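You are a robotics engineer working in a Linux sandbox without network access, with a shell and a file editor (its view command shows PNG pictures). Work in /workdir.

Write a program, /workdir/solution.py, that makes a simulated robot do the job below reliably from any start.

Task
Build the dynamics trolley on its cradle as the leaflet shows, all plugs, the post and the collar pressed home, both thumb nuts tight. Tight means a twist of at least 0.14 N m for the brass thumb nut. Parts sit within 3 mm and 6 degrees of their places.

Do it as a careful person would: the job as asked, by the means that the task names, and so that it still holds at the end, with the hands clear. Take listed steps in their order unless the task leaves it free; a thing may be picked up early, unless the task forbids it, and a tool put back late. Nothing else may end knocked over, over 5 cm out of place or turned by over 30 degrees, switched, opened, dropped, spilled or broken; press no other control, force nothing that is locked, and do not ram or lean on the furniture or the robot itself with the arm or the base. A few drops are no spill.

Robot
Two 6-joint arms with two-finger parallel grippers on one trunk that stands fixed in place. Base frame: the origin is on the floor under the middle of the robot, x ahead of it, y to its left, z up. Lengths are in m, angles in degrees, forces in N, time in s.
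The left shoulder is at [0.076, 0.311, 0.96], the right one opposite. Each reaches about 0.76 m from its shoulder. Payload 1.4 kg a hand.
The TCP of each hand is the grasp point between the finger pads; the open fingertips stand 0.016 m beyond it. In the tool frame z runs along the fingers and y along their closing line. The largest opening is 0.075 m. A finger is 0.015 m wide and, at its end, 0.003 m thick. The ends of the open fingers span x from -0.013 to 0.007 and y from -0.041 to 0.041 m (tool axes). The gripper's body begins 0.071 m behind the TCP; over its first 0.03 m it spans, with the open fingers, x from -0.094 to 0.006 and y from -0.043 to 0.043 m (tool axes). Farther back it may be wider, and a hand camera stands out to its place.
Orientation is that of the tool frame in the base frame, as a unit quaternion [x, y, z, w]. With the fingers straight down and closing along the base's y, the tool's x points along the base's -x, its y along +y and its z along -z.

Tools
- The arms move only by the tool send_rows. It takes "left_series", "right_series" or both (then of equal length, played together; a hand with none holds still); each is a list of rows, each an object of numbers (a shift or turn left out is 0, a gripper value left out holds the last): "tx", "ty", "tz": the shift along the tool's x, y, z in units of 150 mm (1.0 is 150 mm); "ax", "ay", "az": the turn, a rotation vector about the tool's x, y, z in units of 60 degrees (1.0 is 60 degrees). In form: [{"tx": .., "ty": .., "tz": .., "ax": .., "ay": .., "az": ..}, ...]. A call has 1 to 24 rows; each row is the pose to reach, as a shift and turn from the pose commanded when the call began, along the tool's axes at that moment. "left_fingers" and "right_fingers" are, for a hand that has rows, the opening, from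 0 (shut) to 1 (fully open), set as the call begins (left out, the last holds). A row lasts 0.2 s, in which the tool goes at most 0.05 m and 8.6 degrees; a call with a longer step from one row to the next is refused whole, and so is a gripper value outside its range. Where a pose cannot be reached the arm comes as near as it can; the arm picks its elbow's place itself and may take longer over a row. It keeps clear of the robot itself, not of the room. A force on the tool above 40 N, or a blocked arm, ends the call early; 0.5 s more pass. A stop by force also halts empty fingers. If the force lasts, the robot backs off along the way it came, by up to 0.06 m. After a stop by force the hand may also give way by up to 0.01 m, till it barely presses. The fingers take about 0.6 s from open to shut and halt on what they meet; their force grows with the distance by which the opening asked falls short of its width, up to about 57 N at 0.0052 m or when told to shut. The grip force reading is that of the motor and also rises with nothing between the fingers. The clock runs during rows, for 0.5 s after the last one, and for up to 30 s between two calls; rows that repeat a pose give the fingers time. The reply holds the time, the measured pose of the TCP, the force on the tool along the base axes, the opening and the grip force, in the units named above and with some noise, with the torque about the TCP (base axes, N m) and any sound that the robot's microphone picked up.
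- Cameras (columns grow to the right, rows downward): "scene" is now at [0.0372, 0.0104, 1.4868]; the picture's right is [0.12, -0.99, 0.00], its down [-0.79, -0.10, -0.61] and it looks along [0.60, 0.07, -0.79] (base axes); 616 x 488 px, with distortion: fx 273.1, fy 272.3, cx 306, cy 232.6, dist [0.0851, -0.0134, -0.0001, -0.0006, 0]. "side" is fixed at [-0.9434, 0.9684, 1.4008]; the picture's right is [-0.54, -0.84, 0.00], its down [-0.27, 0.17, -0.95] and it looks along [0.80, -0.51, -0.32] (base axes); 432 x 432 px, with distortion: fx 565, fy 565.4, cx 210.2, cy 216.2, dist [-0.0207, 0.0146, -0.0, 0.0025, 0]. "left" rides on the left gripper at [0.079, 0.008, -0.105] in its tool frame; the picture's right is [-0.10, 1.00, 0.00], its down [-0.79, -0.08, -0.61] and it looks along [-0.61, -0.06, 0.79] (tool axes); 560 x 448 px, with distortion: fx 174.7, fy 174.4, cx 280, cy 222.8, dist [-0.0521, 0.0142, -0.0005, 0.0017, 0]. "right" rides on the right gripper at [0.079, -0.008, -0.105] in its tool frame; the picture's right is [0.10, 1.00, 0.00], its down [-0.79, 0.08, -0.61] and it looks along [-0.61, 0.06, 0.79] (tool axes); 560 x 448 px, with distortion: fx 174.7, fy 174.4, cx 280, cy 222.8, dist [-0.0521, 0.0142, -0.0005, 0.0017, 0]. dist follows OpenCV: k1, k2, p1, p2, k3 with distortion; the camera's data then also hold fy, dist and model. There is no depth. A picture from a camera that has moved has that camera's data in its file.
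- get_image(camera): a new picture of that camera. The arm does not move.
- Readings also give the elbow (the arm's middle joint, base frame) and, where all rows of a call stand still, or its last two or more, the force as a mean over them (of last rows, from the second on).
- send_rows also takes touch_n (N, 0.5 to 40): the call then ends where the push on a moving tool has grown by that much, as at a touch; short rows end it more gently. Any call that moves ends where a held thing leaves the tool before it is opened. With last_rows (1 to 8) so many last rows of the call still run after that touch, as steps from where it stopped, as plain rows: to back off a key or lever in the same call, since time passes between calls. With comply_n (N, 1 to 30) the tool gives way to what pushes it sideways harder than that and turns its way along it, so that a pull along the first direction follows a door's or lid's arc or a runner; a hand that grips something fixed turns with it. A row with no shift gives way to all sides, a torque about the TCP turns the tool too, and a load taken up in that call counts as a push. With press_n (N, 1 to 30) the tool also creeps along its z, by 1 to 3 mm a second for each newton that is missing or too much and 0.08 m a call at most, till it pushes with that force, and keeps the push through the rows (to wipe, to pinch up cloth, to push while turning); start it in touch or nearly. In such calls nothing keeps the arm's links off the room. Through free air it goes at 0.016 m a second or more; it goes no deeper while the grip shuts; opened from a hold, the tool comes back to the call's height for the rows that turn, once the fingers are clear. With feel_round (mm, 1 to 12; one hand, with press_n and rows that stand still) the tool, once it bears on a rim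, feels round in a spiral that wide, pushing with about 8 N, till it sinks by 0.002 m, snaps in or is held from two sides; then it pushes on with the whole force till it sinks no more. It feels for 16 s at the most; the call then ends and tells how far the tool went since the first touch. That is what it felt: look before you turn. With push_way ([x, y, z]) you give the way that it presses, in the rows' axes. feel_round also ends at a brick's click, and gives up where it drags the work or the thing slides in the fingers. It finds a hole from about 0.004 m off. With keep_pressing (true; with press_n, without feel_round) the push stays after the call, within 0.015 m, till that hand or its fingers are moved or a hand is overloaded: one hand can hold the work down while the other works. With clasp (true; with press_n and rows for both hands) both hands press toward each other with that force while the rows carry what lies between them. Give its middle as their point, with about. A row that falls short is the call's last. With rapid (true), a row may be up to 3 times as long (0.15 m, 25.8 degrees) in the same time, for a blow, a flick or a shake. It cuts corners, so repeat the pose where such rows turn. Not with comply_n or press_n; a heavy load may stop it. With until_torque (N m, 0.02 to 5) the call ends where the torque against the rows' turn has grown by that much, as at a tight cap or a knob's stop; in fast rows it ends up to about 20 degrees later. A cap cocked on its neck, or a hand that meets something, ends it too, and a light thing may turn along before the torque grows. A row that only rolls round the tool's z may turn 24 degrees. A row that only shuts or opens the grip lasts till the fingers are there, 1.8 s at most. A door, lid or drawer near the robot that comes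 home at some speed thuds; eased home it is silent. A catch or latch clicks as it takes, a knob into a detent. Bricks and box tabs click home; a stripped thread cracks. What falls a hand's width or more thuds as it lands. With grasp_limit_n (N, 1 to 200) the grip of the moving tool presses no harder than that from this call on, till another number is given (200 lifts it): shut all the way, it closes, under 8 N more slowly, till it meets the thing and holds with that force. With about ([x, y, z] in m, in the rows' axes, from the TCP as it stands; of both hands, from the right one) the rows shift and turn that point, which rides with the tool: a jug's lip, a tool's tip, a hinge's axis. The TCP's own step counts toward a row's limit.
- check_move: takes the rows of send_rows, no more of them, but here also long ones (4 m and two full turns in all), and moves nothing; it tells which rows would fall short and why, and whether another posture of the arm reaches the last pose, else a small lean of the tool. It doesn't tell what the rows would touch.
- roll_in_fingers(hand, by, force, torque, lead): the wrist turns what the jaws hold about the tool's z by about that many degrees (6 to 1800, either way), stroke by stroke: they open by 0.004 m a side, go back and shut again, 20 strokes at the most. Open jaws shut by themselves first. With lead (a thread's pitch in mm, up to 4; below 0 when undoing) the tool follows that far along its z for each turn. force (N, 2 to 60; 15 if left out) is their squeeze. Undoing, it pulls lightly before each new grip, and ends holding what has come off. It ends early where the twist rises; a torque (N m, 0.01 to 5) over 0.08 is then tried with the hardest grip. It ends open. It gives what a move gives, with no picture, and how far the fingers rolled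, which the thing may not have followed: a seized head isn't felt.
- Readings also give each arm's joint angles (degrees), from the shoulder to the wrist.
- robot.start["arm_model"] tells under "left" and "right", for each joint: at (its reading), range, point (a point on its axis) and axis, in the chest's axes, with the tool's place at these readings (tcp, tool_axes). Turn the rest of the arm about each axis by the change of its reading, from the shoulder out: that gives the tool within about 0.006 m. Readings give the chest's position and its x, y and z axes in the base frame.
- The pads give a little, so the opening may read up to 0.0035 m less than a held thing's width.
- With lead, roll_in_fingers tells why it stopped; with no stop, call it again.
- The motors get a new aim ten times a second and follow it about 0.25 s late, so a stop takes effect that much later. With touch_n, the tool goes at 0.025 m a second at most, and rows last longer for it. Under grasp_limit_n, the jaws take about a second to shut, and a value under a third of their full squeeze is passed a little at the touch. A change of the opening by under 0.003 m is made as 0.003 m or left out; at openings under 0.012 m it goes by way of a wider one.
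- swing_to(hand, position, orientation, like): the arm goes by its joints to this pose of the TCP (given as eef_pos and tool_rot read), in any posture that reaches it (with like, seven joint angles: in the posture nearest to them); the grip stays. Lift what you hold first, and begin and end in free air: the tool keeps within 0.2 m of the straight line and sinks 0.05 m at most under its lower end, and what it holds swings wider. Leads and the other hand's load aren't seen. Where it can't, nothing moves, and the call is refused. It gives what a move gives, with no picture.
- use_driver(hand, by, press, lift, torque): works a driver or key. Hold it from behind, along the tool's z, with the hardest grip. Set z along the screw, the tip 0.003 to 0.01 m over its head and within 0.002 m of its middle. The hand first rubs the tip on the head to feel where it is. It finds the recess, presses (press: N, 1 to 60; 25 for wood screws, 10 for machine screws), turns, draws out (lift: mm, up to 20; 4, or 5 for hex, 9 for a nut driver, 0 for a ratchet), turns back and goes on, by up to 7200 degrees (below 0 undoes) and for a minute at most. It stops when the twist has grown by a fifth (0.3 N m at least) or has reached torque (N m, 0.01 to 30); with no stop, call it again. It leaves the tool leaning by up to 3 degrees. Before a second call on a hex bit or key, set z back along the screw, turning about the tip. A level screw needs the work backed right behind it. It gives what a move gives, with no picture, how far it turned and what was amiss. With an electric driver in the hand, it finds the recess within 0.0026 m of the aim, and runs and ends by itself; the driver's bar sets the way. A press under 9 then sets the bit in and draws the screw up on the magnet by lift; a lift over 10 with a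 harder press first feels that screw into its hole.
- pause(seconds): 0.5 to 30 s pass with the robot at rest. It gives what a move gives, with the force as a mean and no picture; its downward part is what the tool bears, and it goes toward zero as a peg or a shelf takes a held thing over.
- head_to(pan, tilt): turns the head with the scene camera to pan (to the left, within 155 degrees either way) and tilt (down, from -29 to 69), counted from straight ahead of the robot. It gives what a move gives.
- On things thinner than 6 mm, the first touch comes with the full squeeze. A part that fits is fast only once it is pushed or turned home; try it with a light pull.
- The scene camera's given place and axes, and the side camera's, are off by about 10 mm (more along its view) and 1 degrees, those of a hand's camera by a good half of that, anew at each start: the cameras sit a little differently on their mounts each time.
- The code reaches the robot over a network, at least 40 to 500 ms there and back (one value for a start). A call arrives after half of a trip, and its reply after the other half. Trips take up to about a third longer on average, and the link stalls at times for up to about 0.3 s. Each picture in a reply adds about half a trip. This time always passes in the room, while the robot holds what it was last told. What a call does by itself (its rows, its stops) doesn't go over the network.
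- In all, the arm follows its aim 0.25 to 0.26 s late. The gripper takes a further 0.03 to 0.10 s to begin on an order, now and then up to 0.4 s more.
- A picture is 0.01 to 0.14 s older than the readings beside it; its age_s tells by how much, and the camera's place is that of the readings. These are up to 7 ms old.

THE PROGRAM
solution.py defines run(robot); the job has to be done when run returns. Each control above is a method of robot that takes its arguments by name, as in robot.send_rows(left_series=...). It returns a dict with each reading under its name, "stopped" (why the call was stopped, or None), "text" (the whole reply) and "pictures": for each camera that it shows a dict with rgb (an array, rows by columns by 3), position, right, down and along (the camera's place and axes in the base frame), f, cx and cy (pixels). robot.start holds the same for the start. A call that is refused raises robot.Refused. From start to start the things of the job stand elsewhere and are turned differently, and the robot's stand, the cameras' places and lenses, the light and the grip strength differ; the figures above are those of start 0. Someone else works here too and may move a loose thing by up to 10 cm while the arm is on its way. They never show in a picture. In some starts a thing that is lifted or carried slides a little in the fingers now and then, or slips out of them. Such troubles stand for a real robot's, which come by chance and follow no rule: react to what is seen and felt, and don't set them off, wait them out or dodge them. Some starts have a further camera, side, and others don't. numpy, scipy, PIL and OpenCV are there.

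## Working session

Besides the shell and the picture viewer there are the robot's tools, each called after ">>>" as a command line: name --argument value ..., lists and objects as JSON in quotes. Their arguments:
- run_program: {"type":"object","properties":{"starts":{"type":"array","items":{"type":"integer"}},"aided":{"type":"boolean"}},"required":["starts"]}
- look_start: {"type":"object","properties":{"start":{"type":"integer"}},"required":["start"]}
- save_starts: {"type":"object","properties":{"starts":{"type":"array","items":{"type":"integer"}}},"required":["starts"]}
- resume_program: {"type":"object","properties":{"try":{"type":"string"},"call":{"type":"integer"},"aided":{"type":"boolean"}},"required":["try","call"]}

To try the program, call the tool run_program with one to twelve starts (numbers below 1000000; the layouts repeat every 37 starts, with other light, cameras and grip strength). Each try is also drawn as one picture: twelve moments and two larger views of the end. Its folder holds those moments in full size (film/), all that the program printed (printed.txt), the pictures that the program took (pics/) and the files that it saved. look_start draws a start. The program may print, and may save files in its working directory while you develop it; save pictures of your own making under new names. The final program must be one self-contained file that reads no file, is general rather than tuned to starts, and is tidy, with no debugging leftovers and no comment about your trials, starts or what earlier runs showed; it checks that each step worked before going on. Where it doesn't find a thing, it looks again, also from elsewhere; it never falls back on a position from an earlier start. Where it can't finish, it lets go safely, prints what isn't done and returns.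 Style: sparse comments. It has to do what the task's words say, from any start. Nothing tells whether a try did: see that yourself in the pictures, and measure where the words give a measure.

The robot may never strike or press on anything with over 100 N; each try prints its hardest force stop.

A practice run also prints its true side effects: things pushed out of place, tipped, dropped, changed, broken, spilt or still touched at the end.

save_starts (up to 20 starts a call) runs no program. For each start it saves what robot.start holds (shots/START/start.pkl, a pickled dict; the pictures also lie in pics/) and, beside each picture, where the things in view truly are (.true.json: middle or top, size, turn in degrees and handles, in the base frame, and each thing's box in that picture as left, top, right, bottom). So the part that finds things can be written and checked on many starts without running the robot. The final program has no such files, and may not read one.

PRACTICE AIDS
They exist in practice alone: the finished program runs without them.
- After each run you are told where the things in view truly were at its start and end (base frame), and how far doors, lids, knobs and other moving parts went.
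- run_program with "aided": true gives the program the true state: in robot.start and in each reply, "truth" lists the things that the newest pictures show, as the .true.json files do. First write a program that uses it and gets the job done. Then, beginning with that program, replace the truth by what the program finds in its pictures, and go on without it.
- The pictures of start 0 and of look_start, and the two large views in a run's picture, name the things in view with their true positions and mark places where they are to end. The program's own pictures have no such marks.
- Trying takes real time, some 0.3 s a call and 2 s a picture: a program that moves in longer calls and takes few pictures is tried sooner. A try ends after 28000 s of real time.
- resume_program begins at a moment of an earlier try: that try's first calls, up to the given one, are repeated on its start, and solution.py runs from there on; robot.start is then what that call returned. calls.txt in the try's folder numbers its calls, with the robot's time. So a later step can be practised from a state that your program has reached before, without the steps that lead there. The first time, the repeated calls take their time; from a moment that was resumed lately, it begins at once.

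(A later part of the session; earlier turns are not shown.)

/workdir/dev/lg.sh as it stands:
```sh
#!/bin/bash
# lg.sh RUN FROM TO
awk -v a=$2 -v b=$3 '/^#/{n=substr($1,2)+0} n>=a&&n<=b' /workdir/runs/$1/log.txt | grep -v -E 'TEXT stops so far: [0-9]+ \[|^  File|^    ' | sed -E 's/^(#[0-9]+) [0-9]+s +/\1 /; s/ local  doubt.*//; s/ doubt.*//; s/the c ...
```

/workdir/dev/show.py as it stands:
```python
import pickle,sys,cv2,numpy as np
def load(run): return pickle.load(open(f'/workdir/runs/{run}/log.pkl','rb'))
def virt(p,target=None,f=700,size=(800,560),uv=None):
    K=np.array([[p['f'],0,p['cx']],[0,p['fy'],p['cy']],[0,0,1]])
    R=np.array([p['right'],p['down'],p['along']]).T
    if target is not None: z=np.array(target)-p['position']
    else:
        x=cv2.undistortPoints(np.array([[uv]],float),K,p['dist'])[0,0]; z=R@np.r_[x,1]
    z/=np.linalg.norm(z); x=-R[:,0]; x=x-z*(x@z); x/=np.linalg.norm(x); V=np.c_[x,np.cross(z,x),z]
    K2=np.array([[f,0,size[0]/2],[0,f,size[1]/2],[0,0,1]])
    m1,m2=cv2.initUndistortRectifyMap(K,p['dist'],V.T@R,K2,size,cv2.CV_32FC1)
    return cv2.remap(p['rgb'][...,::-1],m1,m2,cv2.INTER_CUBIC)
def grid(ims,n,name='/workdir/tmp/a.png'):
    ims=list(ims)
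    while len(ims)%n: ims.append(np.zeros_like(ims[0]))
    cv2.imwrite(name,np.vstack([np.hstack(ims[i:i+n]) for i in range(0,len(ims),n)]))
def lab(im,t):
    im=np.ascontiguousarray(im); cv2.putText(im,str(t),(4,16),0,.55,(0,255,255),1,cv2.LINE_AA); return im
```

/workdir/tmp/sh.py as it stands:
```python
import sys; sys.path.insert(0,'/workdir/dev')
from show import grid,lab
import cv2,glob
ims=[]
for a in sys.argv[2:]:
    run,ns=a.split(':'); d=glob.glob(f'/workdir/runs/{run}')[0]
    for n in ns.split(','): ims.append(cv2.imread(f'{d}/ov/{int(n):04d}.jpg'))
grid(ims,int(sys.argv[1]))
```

```bash
cd /workdir && cat src/b_models.py
```

```text
GREY, WOOD, PLATE, BROWN = (140, 140, 129), (164, 129, 86), (60, 60, 60), (112, 76, 46)
BLUE, WHITE, RED, GREEN = (33, 58, 106), (212, 208, 202), (168, 45, 36), (50, 107, 62)
YELLOW, BRASS, BLACK, IRON = (185, 146, 40), (145, 113, 45), (40, 39, 41), (66, 65, 70)
STEEL, ALLOY, FINGER, WALL = (160, 157, 155), (150, 148, 152), (66, 63, 62), (220, 215, 210)
BOTH = (-1, 1)
TABLE = 740.0


def pins(*places):
    return [rod(2, p, span, 2, (215, 213, 215), tip) for p in places for span, tip in (((-7, 0), 2), ((-7, -10), 0.7))]


def room_shapes(x, y):
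    """The table top and what stands around it, for a cradle at x, y."""
    top = box((x - 243, x + 555), (y - 733, y + 800), (-30, 0), GREY, drawn=False)
    others = [box((-400, 163), 420, (600, 885), (70, 68, 70), drawn=False),
              box((-500, 2500), 2500, (-10, 0), (80, 80, 82), drawn=False),
              box((x + 560, x + 570), 2500, (0, 2500), WALL, drawn=False),
              box((-500, 1300), (y - 745, y - 733), (0, 2500), WALL, drawn=False),
              box((-500, 1300), (2000, 2010), (0, 2500), WALL, drawn=False),
              Solid([(x + d, y + s * 270, TABLE + z) for d, z in ((165, 0), (330, 0), (230, 260), (330, 260)) for s in BOTH],
                    (215, 208, 195), drawn=False),
              box((x + 25, x + 285), (y + 495, y + 780), (TABLE, TABLE + 50), None)]
    return Shape(top), Shape(*others)


def cradle_shape():
    solids = [box(147.7, 58.5, (0, 15.5), PLATE), box(130, 24.6, (15.5, 35.1), BROWN)]
    for s in BOTH:
        solids.append(box((s * 130.5, s * 138.7), 24.6, (15.5, 39.2), BROWN))
        solids += [box((s * 37.5, s * 52.6), (t * 29.5, t * 36.5), (15.5, 39.2), BROWN) for t in BOTH]
    return Shape(*solids)


def chassis_shape():
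    solids = [box(130, 29, (35.1, 38.8), BLUE)]
    for s, end, shade in ((-1, WHITE, (85, 82, 76)), (1, RED, (75, 12, 12))):
        solids += [box((s * 110, s * 130), 29, (38.8, 50.7), end), box(84.6, (s * 24.1, s * 29), (38.8, 50.7), BLUE),
                   rod(2, (s * 52, 0), (38.8, 65), 8, BLUE), rod(2, (s * 52, 0), (65, 82.7), 3, STEEL),
                   box((s * 31, s * 33.3), 17.8, (38.8, 47), BLUE, drawn=False)]
        for t in BOTH:
            x, wall = s * 88 + t * 12.5, (t * 24.1, t * 29)
            solids += [box((x - 7.2, x + 7.2), 8.6, (38.8, 49.2), BLUE), hole(x, 0, 49.2, 2.7, (8, 13, 26)),
                       hole(s * 120, t * 9, 50.7, 2.7, shade), box((s * 91.4, s * 110), wall, (38.8, 50.7), BLUE),
                       box((s * 84.6, s * 91.4), wall, (38.8, 43.7), (185, 182, 176)),
                       box((s * 13, s * 31), (t * 15.6, t * 17.8), (38.8, 47), BLUE, drawn=False)]
    return Shape(*solids)


@functools.lru_cache(64)
def hand_shape(hand, opening):
    """The gripper in its tool frame, with its camera and wrist."""
    levels = [(16, 5.8, -4.7, -0.25, 2.4), (6, 6.2, -15.6, -0.05, 3.9), (-4, 5, -23.7, 0.2, 6.5),
              (-16, 6.5, -35.4, 1.1, 8.6), (-30, 6, -47, 1.7, 15), (-50, 6.5, -80, 2, 28)]
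    side = 7.8 if hand == 'left' else -7.8
    solids = [box((-94, 7), 44, (-102, -57), None), rod(2, (-44, 0), (-205, -102), 33, None),
              box((-12, 74), (side - 5, side + 5), (-120, -109), None),
              box((73, 100), (side - 13, side + 13), (-129, -106), None)]
    for s in BOTH:
        rings = [[(x, s * (opening / 2 + y), z) for x, y in ((front, face), (front, out), (back, face), (back, 0.4 * face + 0.6 * out))]
                 for z, front, back, face, out in levels]
        solids += [Solid(rings[k] + rings[k + 1], FINGER, drawn=k < 4) for k in range(5)]
        solids.append(box((-92, 7), (s * (opening / 2 + 2), s * (opening / 2 + 29)), (-70, -50), None))
    return Shape(*solids)


@functools.lru_cache(None)
def hand_skin(hand, fine):
    """Points on the shut gripper, and the side to which each goes as it opens."""
    shape = hand_shape(hand, 20)
    frame, fingers = Shape(*shape.solids[:4]), Shape(*shape.solids[4:])
    if fine:
        tips, rest = fingers.skin(2.5), fingers.skin(6)
        points = [frame.skin(11), tips[tips[:, 2] > -6], rest[rest[:, 2] <= -6]]
    else:
        corners = np.unique(fingers.corners, axis=0)
        points = [Shape(shape.solids[0], shape.solids[3]).corners, corners[np.isin(corners[:, 2], (16, 6, -16, -50))]]
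    side = np.r_[np.zeros(len(points[0])), np.sign(np.vstack(points[1:])[:, 1])][:, None] * EY
    return np.vstack(points) - 10 * side, side


def hand_points(hand, opening, fine=True):
    points, side = hand_skin(hand, fine)
    return points + side * np.asarray(opening)[..., None, None] / 2


class Kind:
    """A sort of part. holds: (pose, half sizes, axes along which the fingers may close).

    turns: how many turns about z leave it unchanged. weight is in N. shows: the least score that it has in a picture.
    corner: the slopes along x and y with which it is lowered. poke: the opening of fingers that press on its top.
    falls: the height over its seat from which it slides home by itself. play: how far off its seat it still goes in.
    """

    def __init__(self, solids, holds, turns, pressed=False, play=0.6, weight=0.15, flips=False, shows=0.25,
                 corner=(0, 0), poke=0, falls=2, thin=False):
        self.shape = Shape(*solids)
        self.holds, self.pressed, self.play, self.weight, self.falls = holds, pressed, play, weight, falls
        self.round, self.flips, self.shows, self.thin = turns > 2, flips, shows, thin
        self.same = np.array([turn(EZ, 360 * k / turns) @ turn(EX, 180 * f) for f in range(1 + flips) for k in range(turns)])
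        self.colour, self.corner, self.poke = solids[0].colour, np.r_[corner, 0], poke

    def rocked(self, x, y):
        """The turn that takes the corner on those sides down."""
        return step(np.r_[0, 0, 0, np.cross(EZ, self.corner * (x, y, 0))])

    def grips(self):
        return make_grips(self)


def disc(radius, height, bore, colour, shade, **kw):
    solids = [rod(2, (0, 0), (0, height), radius, colour), hole(0, 0, height, bore, shade)]
    return Kind(solids, [(at(z=height / 2), (0, radius, height / 2), 'y')], 24, **kw)


def make_kinds():
    plug = pins((0, -9), (0, 9))
    block = [(at(0, y, 8.8), (8.7, 7.7, 8.8), 'x') for y in (-8, 8)] + [(at(z=8.8), (8.7, 15.7, 8.8), 'xy')]
    wheels = [rod(2, (0, 0), (-36.5, 36.5), 2.4, (135, 130, 128))]
    for s in BOTH:
        wheels += [rod(2, (0, 0), (s * 36.5, s * 43.8), 23, BLACK), rod(2, (0, 0), (s * 36.4, s * 43.9), 19.8, (190, 183, 172)),
                   rod(2, (0, 0), (s * 31, s * 36.5), 5, (180, 173, 162), drawn=False)]
    deck = [box(105, 27, (0, 6.2), ALLOY), rod(2, (0, 0), (6.2, 13.8), 12.8, BLACK), hole(0, 0, 13.8, 4, (12, 12, 12)),
            box((-100, -80), 20, (6.2, 11), GREEN)]
    for s in BOTH:
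        deck += [hole(s * 52, 0, 6.2, 3.3, (60, 55, 52)), hole(-90, s * 9, 11, 2.5, (18, 50, 25))]
    boss = [(turn(EZ, yaw) @ at(z=10), (12.8, 0, 3.8), 'x') for yaw in range(-60, 61, 15)]
    ring = rod(2, (-14, 0), (7.9, 10.1), 8, None)
    return {
        'wheel set': Kind(wheels, [(at(z=16.5), (0, 2.4, 8), 'y'), (at(z=40.1), (0, 23, 3.6), 'y'),
                                   (at(15, 0, 40.1), (7, 10, 3.7), 'z')], 24, weight=0.4, flips=True),
        'ballast': Kind([box(30, 15, (0, 20), IRON)], [(at(z=10), (30, 15, 10), 'xy')], 2, weight=2.6, corner=(0.05, 0.1)),
        'keeper': Kind([box(19.8, 8.6, (0, 14), YELLOW)] + pins((-12.5, 0), (12.5, 0)),
                       [(at(z=7), (19.8, 8.6, 7), 'xyz'), (at(11, 0, 7), (8.8, 8.6, 7), 'y')], 2, True, 0.75),
        'tow eye': Kind([box(8.7, 15.7, (0, 17.6), WHITE, shade=0.3), ring] + plug, block, 1, True, 0.75),
        'buffer': Kind([box(8.7, 15.7, (0, 17.6), RED), rod(0, (0, 9), (8.7, 18), 3.8, STEEL),
                        rod(0, (0, 9), (18, 27.3), 7.8, BLACK)] + plug, block, 1, True, 0.75),
        'deck': Kind(deck, [(at(z=3.1), (15, 27, 3.1), 'y'), *boss], 1, weight=1.5),
        'nut': Kind([rod(2, (0, 0), (4, 14), 10.8, BRASS), rod(2, (0, 0), (0, 4), 7, BRASS), hole(0, 0, 14, 3.2, (45, 30, 10))],
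                    [(at(z=9), (0, 10.5, 5), 'y')], 24),
        'post': Kind([rod(2, (0, 0), span, radius, (128, 124, 122), shiny=True) for span, radius in (((0, 46), 5.6), ((-13, 0), 3.8))],
                     [(at(z=30), (0, 5.6, 15), 'y')], 24, True, shows=-1),
        'brass mass': disc(24, 7, 6.5, BRASS, (110, 85, 55), weight=1, falls=10),
        'red mass': disc(24, 11, 6.5, RED, (80, 25, 20), weight=1, falls=10),
        'clip': Kind([box(9.6, 13.8, (0, 15.4), GREEN), box(14.8, 7, (12, 31.8), GREEN)] + plug,
                     [(at(z=23), (14.8, 7, 8.8), 'xy'), (at(z=7.5), (9.6, 13.8, 7.5), 'xy')], 2, True, 0.75),
        'collar': disc(12, 14, 6.4, (52, 51, 54), (20, 18, 17), pressed=True, poke=15),
        'card': Kind([box(45, 1, (0, 25.8), BLACK)] + [box((s * 20.2, s * 45), 1, (25.8, 55), BLACK) for s in BOTH],
                     [(at(32.6, 0, 42), (12.4, 1, 13), 'y'), (at(z=19), (18, 1, 6.8), 'y')], 2, falls=8, thin=True),
        'stand': Kind([rod(2, (0, 0), span, radius, WOOD, drawn=False) for span, radius in (((0, 10), 12), ((10, 16), 4.7))],
                      [(at(z=5), (0, 12, 5), 'y')], 24, shows=-1),
    }


ON_ITS_WHEELS = turn(EX, 90)
BOARD = box(125, 140, (0, 22), WOOD)
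BOARDS = [
    ([box((s * 60, s * 85), (76, 124), (22, 32), WOOD, drawn=False) for s in BOTH]
     + [hole(83 + s * 12.5, y, 22, 3.3, (55, 38, 20)) for s in BOTH for y in (-105, -45)],
     [('deck', at(0, 100, 32)), ('ballast', at(-60, 35, 22)), ('wheel set', at(-76, -75, 45) @ ON_ITS_WHEELS),
      ('wheel set', at(2, -75, 45) @ ON_ITS_WHEELS), ('keeper', at(83, -45, 22)), ('keeper', at(83, -105, 22))]),
    ([box(30, (110 + s * 1.5, 110 + s * 9), (22, 34), (160, 120, 78)) for s in BOTH],
     [('card', at(0, 110, 22)), ('clip', at(-85, 45, 22)), ('tow eye', at(-5, 45, 22)), ('buffer', at(65, 45, 22)),
      ('brass mass', at(-80, -25, 32)), ('brass mass', at(0, -25, 32)), ('red mass', at(80, -25, 32)),
      ('nut', at(-85, -100, 22)), ('nut', at(-20, -100, 22)), ('collar', at(35, -100, 22)), ('post', at(85, -100, 22))]),
]
# The leaflet's steps: the part, what carries it, its place there, and its way from the first touch to that place.
STEPS = [
    ('wheel set', 'chassis', at(88, 0, 46.2) @ ON_ITS_WHEELS, 8), ('wheel set', 'chassis', at(-88, 0, 46.2) @ ON_ITS_WHEELS, 8),
    ('ballast', 'chassis', at(0, 0, 38.8), 8),
    ('keeper', 'chassis', at(88, 0, 49.2), 10), ('keeper', 'chassis', at(-88, 0, 49.2), 10),
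    ('tow eye', 'chassis', at(-120, 0, 50.7), 10), ('buffer', 'chassis', at(120, 0, 50.7), 10),
    ('deck', 'chassis', at(0, 0, 65), 17.7),
    ('nut', 'chassis', at(-52, 0, 77), 5.8), ('nut', 'chassis', at(52, 0, 77), 5.8),
    ('post', 'deck', at(0, 0, 13.8), 13),
    ('brass mass', 'deck', at(0, 0, 13.8), 46), ('brass mass', 'deck', at(0, 0, 20.8), 39), ('red mass', 'deck', at(0, 0, 27.8), 32),
    ('clip', 'deck', at(-90, 0, 11), 10), ('collar', 'deck', at(0, 0, 38.8), 21),
    ('card', 'clip', at(0, 0, 15.4), 16.4),
]
```

View /workdir/tmp/a.png

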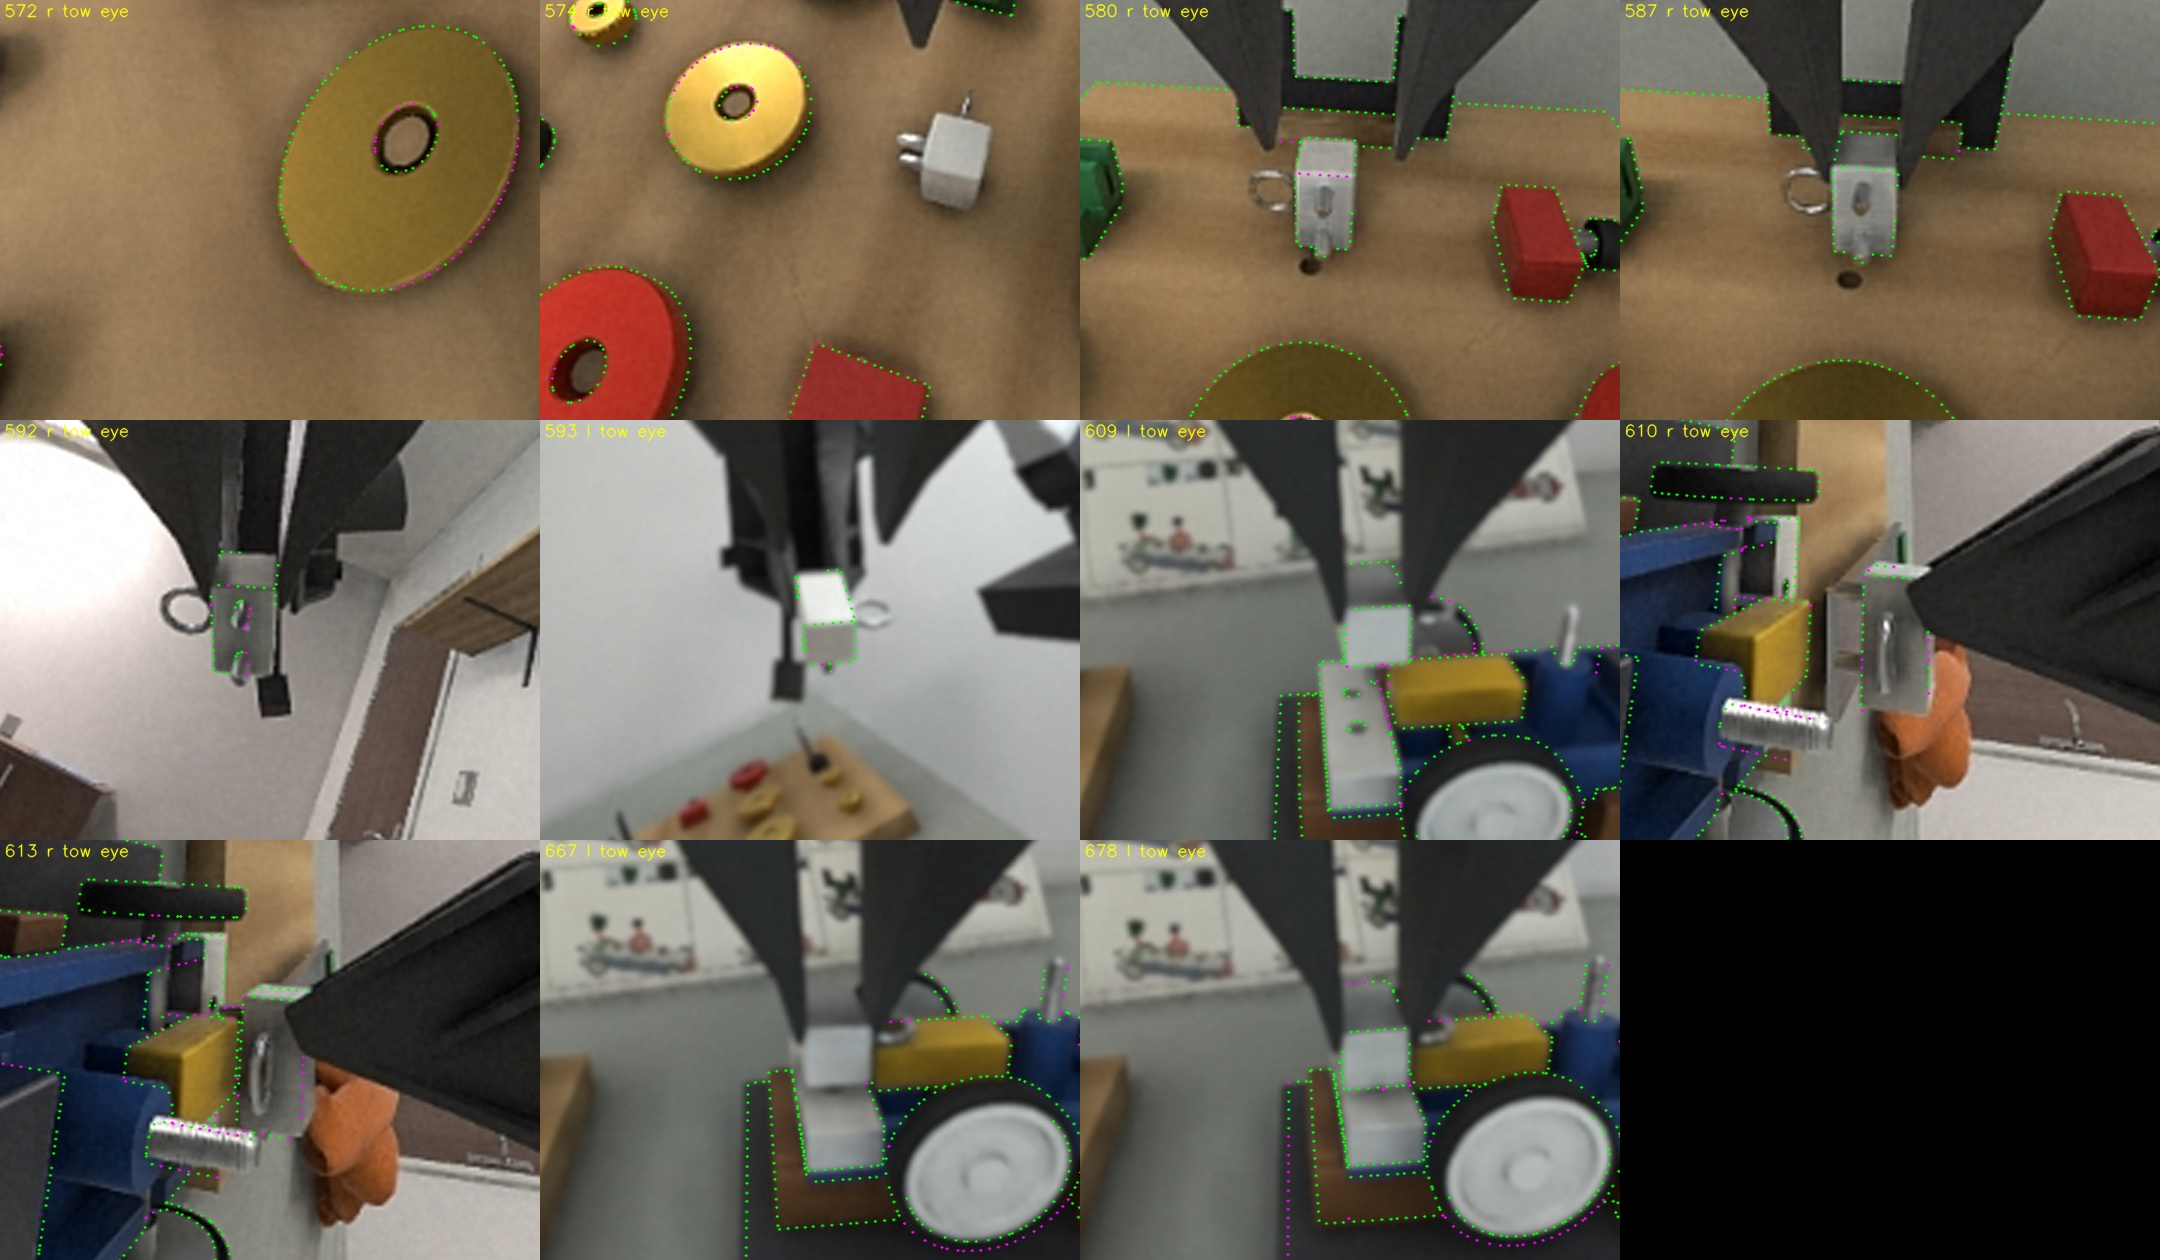

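```bash
cd /workdir && bash dev/lg.sh 033_start141 1130 1290 | cut -c1-200; ls runs/033_start125/ov | awk -F. '$1>=1180 && $1<=1280' | tr '\n' ' '; python3 tmp/sh.py 4 033_start125:1182,1189,1197,1198,1200,1201,1234,1237,1241,1257,1262,1264
```

```text
#1130 ready [0.5 0.3 18.2]1 T[-1.4 0.5 16.0]/16 F[4 2 -1]
#1131 sunk [-0.1 -0.1 12.8]1 T[-1.4 -0.5 12.0]/16 F[-1 -0 2]
#1148 swept 17 [-4.6 5.6 13.1]0 T[-6.4 5.5 12.0]/16 F[1 2 1]
#1150 gauge inf [-5.2 5.8 9.3]0 T[-6.4 5.5 12.0]/16 F[-0 -0 10]
#1150 ENTER post False [-5.2 5.8 9.3]0 T[-6.4 5.5 12.0]/16 F[-0 -0 10] lean 77
#1151 sunk [-5.2 5.2 14.4]0 T[-7.4 5.5 12.0]/16 F[3 2 -3]
#1153 ready [1.0 0.4 18.0]1 T[0.6 2.5 16.0]/16 F[-5 -3 2]
#1154 sunk [1.2 0.4 13.3]1 T[0.6 2.5 12.0]/16 F[-5 -3 2]
#1169 swept 15 [0.1 1.6 13.2]0 T[0.6 3.5 12.0]/16 F[1 1 1]
#1171 gauge 12.1 [-0.7 1.6 9.4]0 T[-0.4 3.5 12.0]/16 F[0 0 9]
#1171 ENTER post False [-0.7 1.6 9.4]0 T[-0.4 3.5 12.0]/16 F[0 0 9] lean 77
#1172 sunk [-0.6 0.6 14.8]0 T[-1.4 2.5 12.0]/15 F[5 2 -3]
#1174 ready [0.7 0.8 19.7]1 T[-0.4 2.5 18.0]/16 F[-0 -0 -1]
#1175 sunk [-0.1 0.3 13.2]0 T[-0.4 1.5 12.0]/16 F[-2 -0 3]
#1189 swept 14 [-1.4 1.9 13.3]0 T[-1.4 3.5 12.0]/16 F[-0 2 1]
#1191 gauge inf [-2.0 1.9 9.5]1 T[-1.4 3.5 12.0]/16 F[0 0 9]
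#1191 ENTER post False [-2.0 1.9 9.5]1 T[-1.4 3.5 12.0]/16 F[0 0 9] lean 76
#1192 sunk [-2.2 1.3 14.8]0 T[-2.4 2.5 12.0]/15 F[3 2 -2]
#1195 locate rl 0.27 moved [-0.1 0.1 -4.4][1.5 -0.9 -0.2] T[-0.1 -0.7 4.3]/15 
#1201 ready [1.4 0.4 19.8]1 T[1.5 0.5 24.0]/15 F[-1 -1 -0]
#1202 sunk [-0.6 -0.9 8.5]1 T[0.5 -0.5 13.0]/14 F[-2 -1 1]
#1204 swept 2 [-2.8 0.6 7.4]1 T[-0.5 -0.5 12.0]/13 F[-1 -0 1]
#1206 gauge 7.7 [-2.7 -0.6 3.2]1 T[-0.5 -0.5 12.0]/14 F[-2 -1 10]
#1206 ENTER post True [-2.7 -0.6 3.2]1 T[-0.5 -0.5 12.0]/14 F[-2 -1 10] lean 74
#1208 press [0 0 -11] [-4.6 -3.2 -0.2]1 T[-0.5 -0.5 12.0]/14 F[-3 -2 16] [-3 -2 16]
#1211 locate r 0.58 moved [-2.8 -3.3 2.4][2.6 -3.0 0] T[3.6 4.6 2.0]/14 
#1211 TROUBLE Trouble the post has come out of its seat press_home489<insert302<bring54<fit119
Fitting the post, attempt 1: the post has come out of its seat.
#1214 PLAN post 4.7 [('r', 11, 74)] 0s
#1219 locate rl 0.38 moved [5.3 6.4 1.8][7.0 -5.6 -0.4] T[0.3 0.9 -0.1]/9 
#1222 locate rl 0.37 moved [0.4 0.7 0.5][1.2 -0.8 -1.1] T[0.6 1.0 -0.4]/1 
#1225 ready [1.4 0.7 18.3]2 T[1.4 1.4 16.1]/1 F[-1 -1 -1]
#1226 sunk [0.7 0.8 13.7]1 T[1.4 1.4 12.1]/1 F[-7 -4 2]
#1243 swept 17 [2.0 -1.2 13.9]1 T[0.4 2.4 12.1]/1 F[-1 0 1]
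#1245 gauge 13.0 [1.1 -1.6 9.8]1 T[0.4 1.4 12.1]/1 F[-2 -1 12]
#1245 ENTER post False [1.1 -1.6 9.8]1 T[0.4 1.4 12.1]/1 F[-2 -1 12] lean 61
#1246 sunk [0.5 -3.0 14.1]1 T[-0.6 0.4 11.1]/1 F[7 4 -2]
#1253 settle 1.66 in 6
#1253 ready [0 1.0 16.9]0 T[-0.6 2.4 14.1]/1 F[1 0 -1]
#1254 sunk [-0.6 1.0 13.7]0 T[-1.6 2.4 12.1]/1 F[-5 -4 2]
#1272 swept 18 [1.1 -2.1 12.8]0 T[-0.6 0.4 11.1]/1 F[-1 1 0]
#1274 gauge 4.9 [0 -3.1 2.6]1 T[-0.6 -0.6 4.1]/1 F[2 1 8]
#1274 ENTER post True [0 -3.1 2.6]1 T[-0.6 -0.6 4.1]/1 F[2 1 8] lean 60
#1276 TEXT heard: snap [-0.8 -0.9 14.7]
#1276 press [0 0 -11] [-3.0 -4.9 -5.2]2 T[-0.6 -0.6 0.1]/1 F[-1 -1 15] [-1 -1 15]
#1278 HOME post True [0.7 -0.9 1.8]0 T[-0.6 -0.6 0.1]/1 F[-2 -2 -0]
#1280 DONE 10 post
#1280 PLAN brass mass 3.7 [('l', 48, 40)] 0s
#1285 look l board 0.83 brass mass 0.51
#1287 look l board 0.84 brass mass 0.34
1180.jpg 1182.jpg 1189.jpg 1197.jpg 1198.jpg 1200.jpg 1201.jpg 1225.jpg 1234.jpg 1237.jpg 1241.jpg 1257.jpg 1262.jpg 1264.jpg 1266.jpg 1270.jpg 1276.jpg 
```

View /workdir/tmp/a.png

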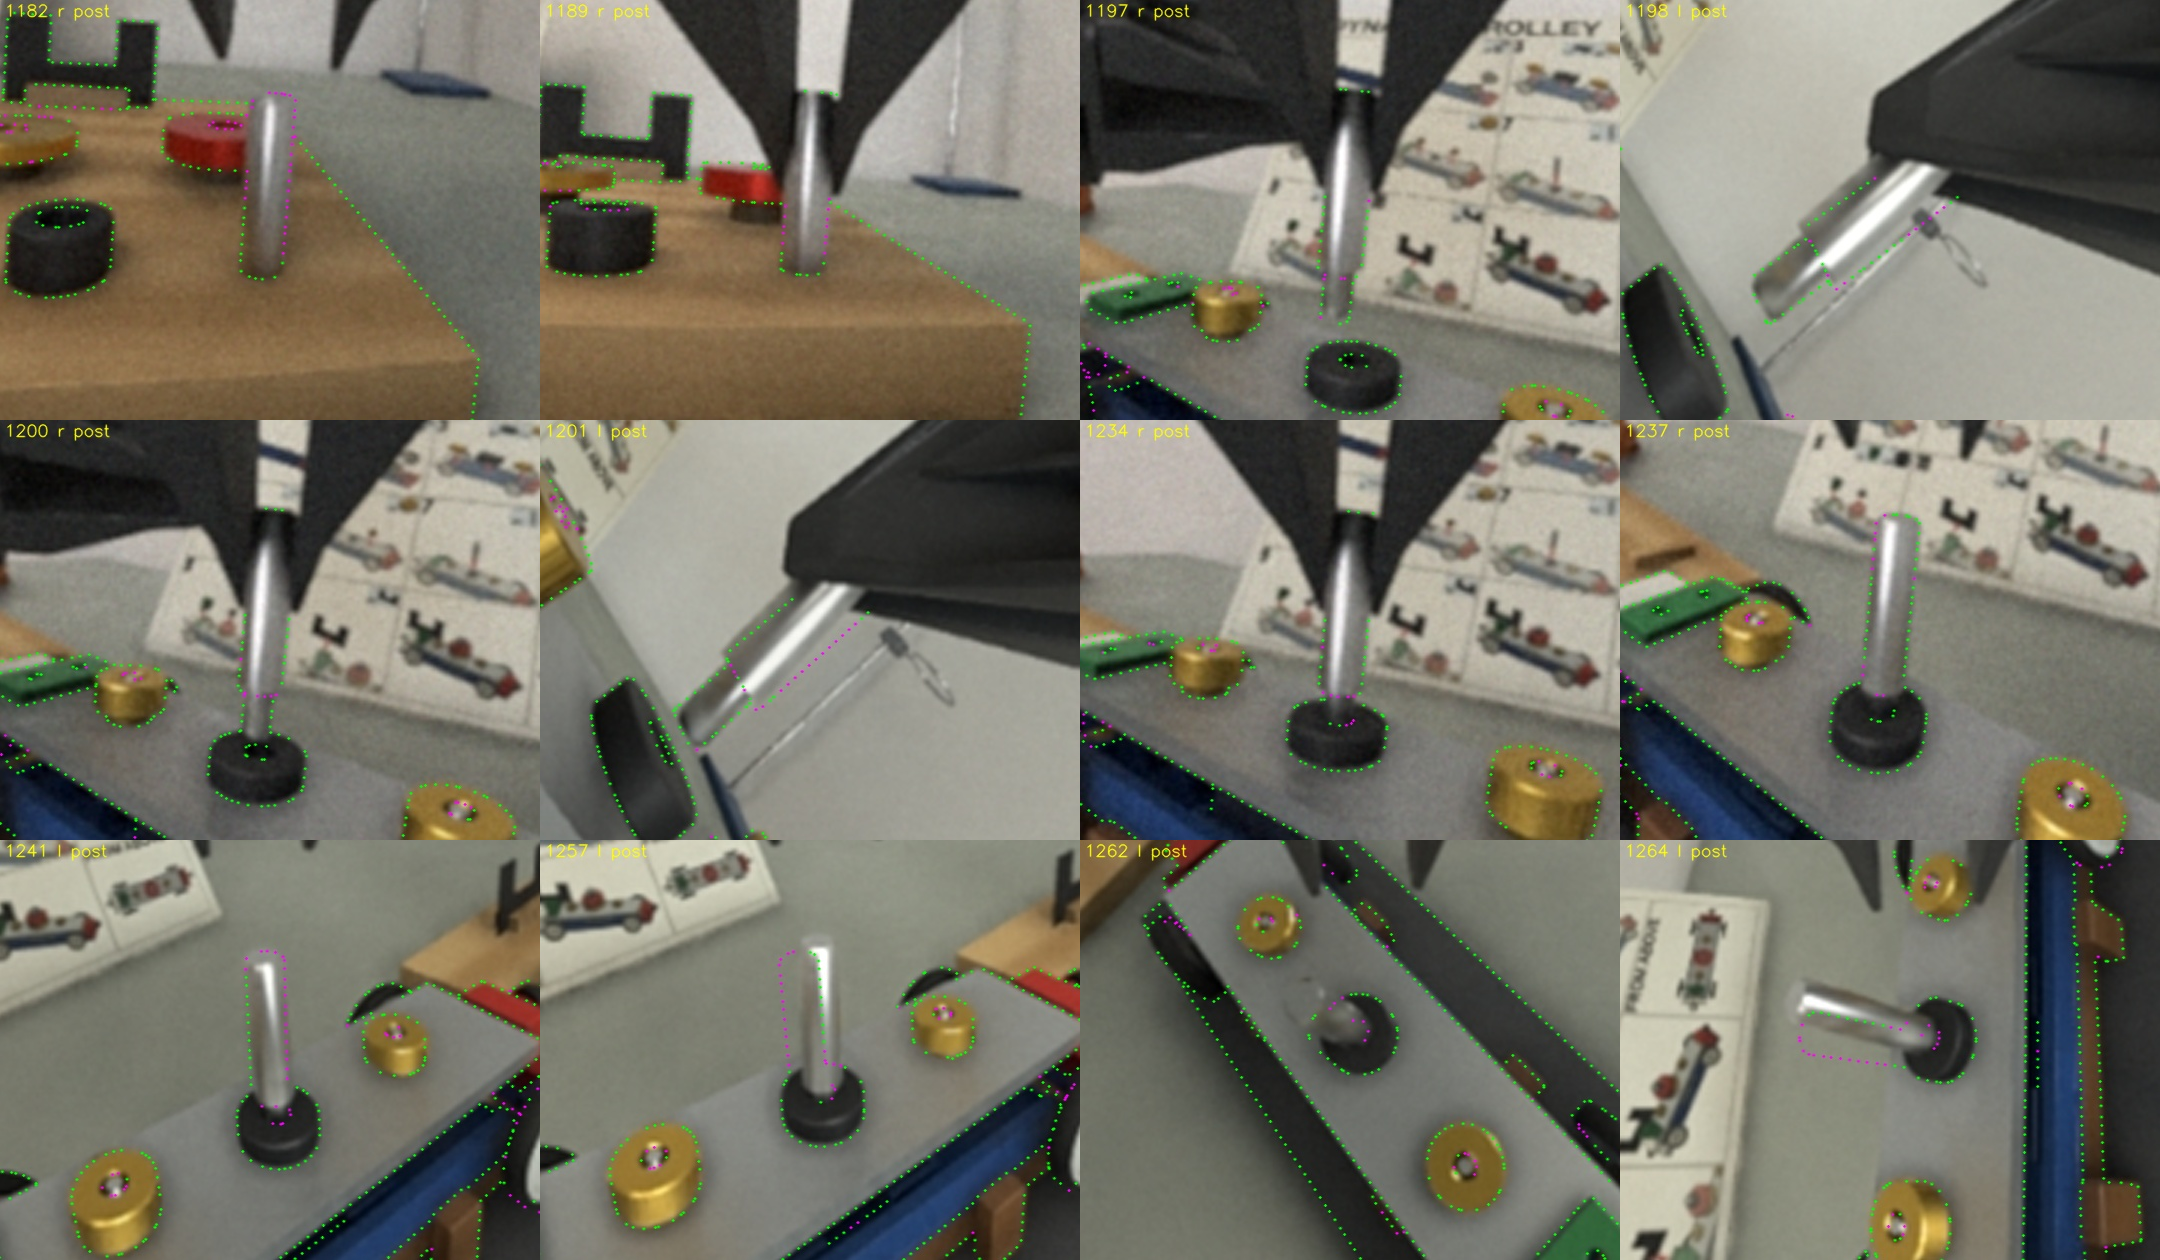

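```bash
cd /workdir && cat src/c_view.py src/e_belief.py
```

```text
def tone(rgb):
    """Log brightness and two log colour ratios; their differences ignore exposure and tint."""
    log = np.log(rgb + np.float32(14))
    return log @ np.array([[0.2, 0.9, -0.45], [0.25, -0.9, -0.45], [0.1, 0, 0.9]], np.float32)


def likeness(tones, colour):
    return np.exp(-0.5 * (((tones - tone(np.array(colour))) / (0.25, 0.16, 0.22)) ** 2).sum(-1))


def lookup(image, uv):
    flat = np.asarray(uv, np.float32).reshape(-1, 2)
    padded = np.zeros((len(flat) // 512 * 512 + 512, 2), np.float32)
    padded[:len(flat)] = flat
    out = cv2.remap(image, padded.reshape(-1, 512, 2), None, cv2.INTER_LINEAR, borderMode=cv2.BORDER_REPLICATE)
    return out.reshape(len(padded), -1)[:len(flat)].reshape(uv.shape[:-1] + (-1,))


class Picture:
    def __init__(self, data):
        self.rgb = np.asarray(data['rgb'], np.float32)
        self.f = np.array([data['f'], data.get('fy', data['f'])])
        self.middle = np.array([data['cx'], data['cy']])
        self.dist = np.array(data.get('dist', np.zeros(5)), float)
        self.size = np.array(self.rgb.shape[1::-1])
        self.stated = at(*np.array(data['position']) * 1000)
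        self.stated[:3, :3] = Rotation.from_matrix(np.c_[data['right'], data['down'], data['along']]).as_matrix()
        self._tones = {}

    def tones(self, blur):
        if blur not in self._tones:
            self._tones[blur] = tone(cv2.GaussianBlur(self.rgb, (0, 0), blur))
        return self._tones[blur]

    def project(self, points):
        """Pixels of points in the camera's frame."""
        z = np.maximum(points[..., 2], 1e-3)
        x, y = np.clip(points[..., 0] / z, -3, 3), np.clip(points[..., 1] / z, -3, 3)
        k1, k2, p1, p2, k3 = self.dist
        r2 = x * x + y * y
        s = np.minimum(r2, 5.0 if self.f[0] < 200 else 2.6)
        gain = 1 + s * (k1 + s * (k2 + s * k3))
        u = x * gain + 2 * p1 * x * y + p2 * (r2 + 2 * x * x)
        v = y * gain + 2 * p2 * x * y + p1 * (r2 + 2 * y * y)
        return np.stack([u, v], -1) * self.f + self.middle

    def rays(self, uv):
        K = np.array([[self.f[0], 0, self.middle[0]], [0, self.f[1], self.middle[1]], [0, 0, 1]])
        xy = cv2.undistortPoints(np.asarray(uv, float).reshape(-1, 1, 2), K, self.dist)[:, 0]
        return unit(np.c_[xy, np.ones(len(xy))])

    def slopes(self, camera, points):
        """Pixels of world points, and their change with a shift of the points."""
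        local = apply(inv(camera), points)
        uv = self.project(local)
        return uv, np.stack([self.project(local + 0.01 * e) - uv for e in camera[:3, :3]], -1) * 100

    def inside(self, uv, margin=3):
        return ((uv > margin) & (uv < self.size - 1 - margin)).all(-1)


class Outline:
    """The visible colour edges of some of the bodies, as a camera should show them."""

    def __init__(self, picture, camera, bodies, wanted, spacing=2.0, width=1.6):
        eye, back = camera[:3, 3], inv(camera)
        parts = []
        for b in wanted:
            shape, T = bodies[b]
            sight = shape.points - apply(inv(T), eye)
            facing = np.einsum('nkj,nj->nk', shape.faces, sight) < 0
            k = np.flatnonzero(np.where(shape.finish[shape.owner, 1] > 0, facing.any(1), facing[:, 0] != facing[:, 1]))
            local = apply(back @ T, shape.points[k])
            seen = (local[:, 2] > 15) & picture.inside(picture.project(local))
            k, local = k[seen], local[seen]
            ahead = picture.project(local + 0.01 * shape.tangents[k] @ (back @ T)[:3, :3].T)
            run = np.cumsum(norm(ahead - picture.project(local)) * 100 * shape.length[k]) / spacing
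            k = k[np.diff(np.floor(run), prepend=0) > 0]
            out = unit(np.cross(shape.tangents[k], sight[k]))
            out *= np.sign((out * shape.faces[k].sum(1)).sum(1))[:, None]
            R = T[:3, :3].T
            parts.append((np.full(len(k), b), shape.owner[k], *shape.finish[shape.owner[k]].T,
                          apply(T, shape.points[k]), shape.tangents[k] @ R, out @ R))
        body, owner, shiny, shade, points, tangents, out = map(np.concatenate, zip(*parts))
        uv, slope = picture.slopes(camera, points)
        along = unit(np.einsum('nij,nj->ni', slope, tangents))
        normal = np.c_[-along[:, 1], along[:, 0]]
        rate = np.einsum('ni,nij,nj->n', normal, slope, out)
        normal *= np.sign(rate)[:, None]
        offsets = np.array([-width, -0.4, 0.4, width])[:, None, None] / np.maximum(np.abs(rate), 0.05)[:, None]
        hit, solid, colour = cast(eye, unit(points + offsets * out - eye).reshape(-1, 3), bodies)
        hit, solid, colour = hit.reshape(4, -1), solid.reshape(4, -1), colour.reshape(4, -1, 3)
        inner, outer = 0.4 * colour[0] + 0.6 * colour[1], 0.6 * colour[2] + 0.4 * colour[3]
        keep = (hit[1] == body) & (solid[1] == owner) & (colour[:, :, 0] >= 0).all(0)
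        # At its rim a shiny piece shows what lies behind it, dimmed.
        mirrors = shiny > 0
        inner[mirrors] = 0.78 * outer[mirrors]
        keep &= np.where(mirrors, outer.mean(1) > 90, norm(tone(np.abs(colour[2])) - tone(np.abs(colour[1]))) + shade > 0.17)
        self.picture = picture
        self.body, self.points, self.shade = body[keep], points[keep], shade[keep].astype(np.float32)
        self.uv, self.slope, self.normal = uv[keep], slope[keep], normal[keep]
        self.inner, self.outer = inner[keep], outer[keep]
        self.contrast = tone(self.outer.astype(np.float32)) - tone(self.inner.astype(np.float32))

    def motion(self):
        """How each edge point's pixel follows a twist of its body about the world's origin."""
        return np.concatenate([self.slope, np.cross(self.points[:, None], self.slope)], 2)

    def contrasts(self, uv, blur, reach, pick=slice(None)):
        """The contrasts that the picture has at uv, and the nearest ones that the edges could have."""
        tones, shift = self.picture.tones(blur), self.normal[pick] * reach
        found = lookup(tones, uv + shift) - lookup(tones, uv - shift)
        wanted = np.broadcast_to(self.contrast[pick], found.shape).copy()
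        wanted[..., 0] += np.clip(found[..., 0] - wanted[..., 0], -self.shade[pick], self.shade[pick])
        return found, wanted

    def match(self, uv=None, blur=0.7, reach=1.5, pick=slice(None)):
        """Per edge point, from 1 where the picture has the expected contrast down to -1."""
        found, wanted = self.contrasts(self.uv[pick] if uv is None else uv, blur, reach, pick)
        squares = np.einsum('...i,...i->...', found, found) + np.einsum('...i,...i->...', wanted, wanted)
        return 2 * np.einsum('...i,...i->...', found, wanted) / (squares + 0.004 + 0.04 * self.shade[pick])

    def measure(self, uv, reach):
        """How far each edge lies from uv along its normal, in pixels, and a weight for that."""
        s = np.arange(-reach - 1.0, reach + 1.01, 0.5)
        side = np.c_[self.normal[:, 1], -self.normal[:, 0]][:, None] * 0.7
        line = uv[:, None] + s[:, None] * self.normal[:, None]
        rgb = sum(lookup(self.picture.rgb, line + k * side) for k in (-1, 0, 1)) / 3
        darker = self.contrasts(uv, 0.7, reach + 0.5)[1][:, :1] - self.contrast[:, :1]
        inner = (self.inner + 14) * np.exp(-darker / 0.55) - 14
        change, grey = self.outer - inner, unit(self.outer + inner)
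        way = change - 0.6 * grey * (change * grey).sum(1, keepdims=True)
        profile = np.einsum('nsc,nc->ns', rgb, way / ((way * change).sum(1, keepdims=True) + 1))
        rise = profile[:, 2:] - profile[:, :-2]
        mid = rise[:, 1:-1]
        peak = (mid >= rise[:, :-2]) & (mid >= rise[:, 2:])
        k = np.argmax(peak * np.minimum(mid, 0.6) * np.exp(-0.5 * (s[2:-2] / reach) ** 2), 1)
        n = np.arange(len(k))
        a, b, c = rise[n, k], rise[n, k + 1], rise[n, k + 2]
        offset = s[k + 2] + 0.25 * np.clip((a - c) / np.minimum(a - 2 * b + c, -1e-6), -1, 1)
        weight = peak[n, k] * np.clip(b / 0.2, 0, 1) * np.clip(b * norm(change) / 14, 0, 1)
        return offset, weight * np.clip(self.match(uv + offset[:, None] * self.normal) * 2, 0, 1)
def spread(shift, degrees):
    """Standard deviations of a pose, from a number or three for its shift and for its turn."""
    return np.r_[np.ones(3) * shift, np.ones(3) * np.radians(degrees)]


class Belief:
    """One Kalman filter over all poses and over the errors of the arms and cameras."""

    def __init__(self):
        self.cover = np.zeros((0, 0))
        self.owners = []
        self.random = np.random.default_rng(0)

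    def enrol(self, owner, sigma):
        n = len(self.cover)
        self.cover = np.pad(self.cover, (0, len(sigma)))
        self.cover[n:, n:] = np.diag(np.square(sigma))
        self.owners.append(owner)
        return slice(n, n + len(sigma))

    def nudge(self, change):
        for owner in self.owners:
            owner.nudge(change[owner.slot])

    def save(self):
        return self.cover.copy(), [(owner.parent, owner.local.copy()) for owner in self.owners]

    def restore(self, saved):
        self.cover = saved[0].copy()
        for owner, (parent, local) in zip(self.owners, saved[1]):
            owner.parent, owner.local = parent, local.copy()

    def between(self, body, other):
        """How the body's pose relative to the other follows the filter's state, in the body's frame."""
        return twist_map(inv(body.pose)) @ (body.twists() - other.twists())

    def doubt(self, body, other):
        A = self.between(body, other)
        return A @ self.cover @ A.T

    def learn(self, A, gap, sigma):
        gain = np.linalg.solve(A @ self.cover @ A.T + np.diag(np.square(sigma)), A @ self.cover).T
        self.nudge(gain @ gap)
        self.cover -= gain @ A @ self.cover
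        self.cover = (self.cover + self.cover.T) / 2

    def search(self, picture, camera, bodies, group, anchor):
        """Tries many poses of the group within its doubt; returns the best as a step in the anchor's frame."""
        scene = [(b.shape, b.pose) for b in bodies]
        wanted = [bodies.index(b) for b in group]
        frame, view, doubt = anchor.pose, camera.pose, self.doubt(anchor, camera)
        best, cloud, prior = np.eye(4), 1.7 * doubt, np.linalg.pinv(doubt, 1e-12)
        for blur, count in ((2.5, 3000), (1.6, 1500), (1.0, 900), (0.7, 500)):
            move = frame @ best @ inv(frame)
            for k in wanted:
                scene[k] = bodies[k].shape, move @ bodies[k].pose
            outline = Outline(picture, view, scene, wanted, 2.0, 1.6)
            if len(outline.uv) < 10:
                break
            pick = self.random.permutation(len(outline.uv))[:200]
            steps = self.random.multivariate_normal(np.zeros(6), cloud, count, check_valid='ignore')
            steps[0] = 0
            shifts = np.einsum('nij,kj->kni', outline.motion()[pick] @ twist_map(frame @ best), steps)
            if blur > 1 and np.median(norm(shifts)) < 1.2 * blur:
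                continue
            total = steps + unstep(best)
            score = outline.match(outline.uv[pick] + shifts, blur, 1.2 * blur + 0.7, pick).mean(1)
            top = np.argsort(0.002 * ((total @ prior) * total).sum(1) - score)[:25]
            best, cloud = best @ step(steps[top[0]]), np.cov(steps[top].T) + 0.02 * cloud
        return unstep(best)

    def fit(self, picture, camera, bodies, group):
        """Matches a group that moves as one to the picture; returns how well each body shows."""
        saved, anchor, n = self.save(), group[0], len(self.cover)
        wanted = [bodies.index(b) for b in group]

        def trace():
            return Outline(picture, camera.pose, [(b.shape, b.pose) for b in bodies], wanted)

        outline, total = trace(), np.zeros(n)
        if len(outline.uv) < 10:
            return {}
        A = self.between(anchor, camera)
        motion = outline.motion() @ twist_map(anchor.pose) @ A
        if np.median(((motion @ self.cover) * motion).sum((1, 2))) > 1.0:
            found = self.search(picture, camera, bodies, group, anchor)
            total = self.cover @ A.T @ np.linalg.solve(A @ self.cover @ A.T + 1e-12 * np.eye(6), found)
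            self.nudge(total)
            outline = trace()
        for reach in (3, 2, 2):
            if len(outline.uv) < 10:
                self.restore(saved)
                return {}
            offset, weight = outline.measure(outline.uv, reach)
            across = np.einsum('ni,nij->nj', outline.normal, outline.motion())
            members = [(outline.body == k, bodies[k].twists() - camera.twists()) for k in wanted if k in outline.body]
            change = np.zeros(n)
            for _ in range(4):
                H, g = np.zeros((n, n)), np.zeros(n)
                for own, twists in members:
                    J, r = across[own], offset[own]
                    w = weight[own] / (1 + ((r - J @ (twists @ change)) / (reach / 3)) ** 2)
                    w /= 0.3 ** 2 * (1 + w.sum() / 60)
                    # Blur may swell or shrink a whole outline, so its size says little.
                    swell = J.T @ w / (w.sum() + 0.25 ** -2)
                    H += twists.T @ (J.T @ (J * w[:, None]) - np.outer(swell, J.T @ w)) @ twists
                    g += twists.T @ (J.T @ (w * r) - swell * (w @ r))
                after = np.linalg.solve(np.eye(n) + self.cover @ H, self.cover)
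                change = after @ (g + H @ total) - total
            self.nudge(change)
            total += change
            outline = trace()
            if norm(change @ np.swapaxes(motion, 1, 2)).max() < 0.4:
                break
        match = outline.match() if len(outline.uv) else np.zeros(0)
        if len(match) < 10 or match.mean() < 0.22:
            self.restore(saved)
            return {b: 0.0 for b in group}
        self.cover = (after + after.T) / 2
        return {bodies[k]: match[outline.body == k].mean() for k in wanted if (outline.body == k).sum() >= 8}

    def see(self, picture, camera, bodies, wanted):
        """Learns from one picture, group by group, the large and well known things first."""
        todo, scores = list(wanted), {}
        while todo:
            anchor = todo[0]
            slack = [np.diag(self.doubt(b, anchor)) @ np.repeat([1, b.shape.radius ** 2], 3) for b in todo]
            group = [b for b, s in zip(todo, slack) if s < 2.0 ** 2]
            scores.update(self.fit(picture, camera, bodies, group))
            todo = [b for b in todo if b not in group]
        return scores


class Body:
    """A rigid thing, placed relative to its parent."""

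    def __init__(self, belief, name, shape, parent, local, sigma):
        self.belief, self.name, self.shape, self.parent, self.local = belief, name, shape, parent, local.copy()
        self.slot = belief.enrol(self, sigma)

    @property
    def pose(self):
        return self.local if self.parent is None else self.parent.pose @ self.local

    @property
    def middle(self):
        return apply(self.pose, self.shape.centre) if self.shape else self.pose[:3, 3]

    def nudge(self, change):
        self.local = self.local @ step(change)

    def twists(self):
        out = np.zeros((6, len(self.belief.cover))) if self.parent is None else self.parent.twists()
        out[:, self.slot] = twist_map(self.pose)
        return out

    def attach(self, parent):
        """Gives the body a new parent and leaves it where it is."""
        F = np.eye(len(self.belief.cover))
        F[self.slot] = self.belief.between(self, parent)
        self.belief.cover = F @ self.belief.cover @ F.T
        self.parent, self.local = parent, inv(parent.pose) @ self.pose

    def loosen(self, sigma, frame=None):
        """Adds doubt, given about the body's middle along the axes of a frame (the world's if None)."""
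        axes = at(*self.middle)
        if frame is not None:
            axes[:3, :3] = frame[:3, :3]
        G = twist_map(inv(self.pose) @ axes) * sigma
        self.belief.cover[self.slot, self.slot] += G @ G.T

    def put(self, parent, local, sigma):
        """Forgets what was known and starts again from this place."""
        self.parent, self.local = parent, local.copy()
        self.belief.cover[self.slot] = self.belief.cover[:, self.slot] = 0
        self.loosen(sigma)
```

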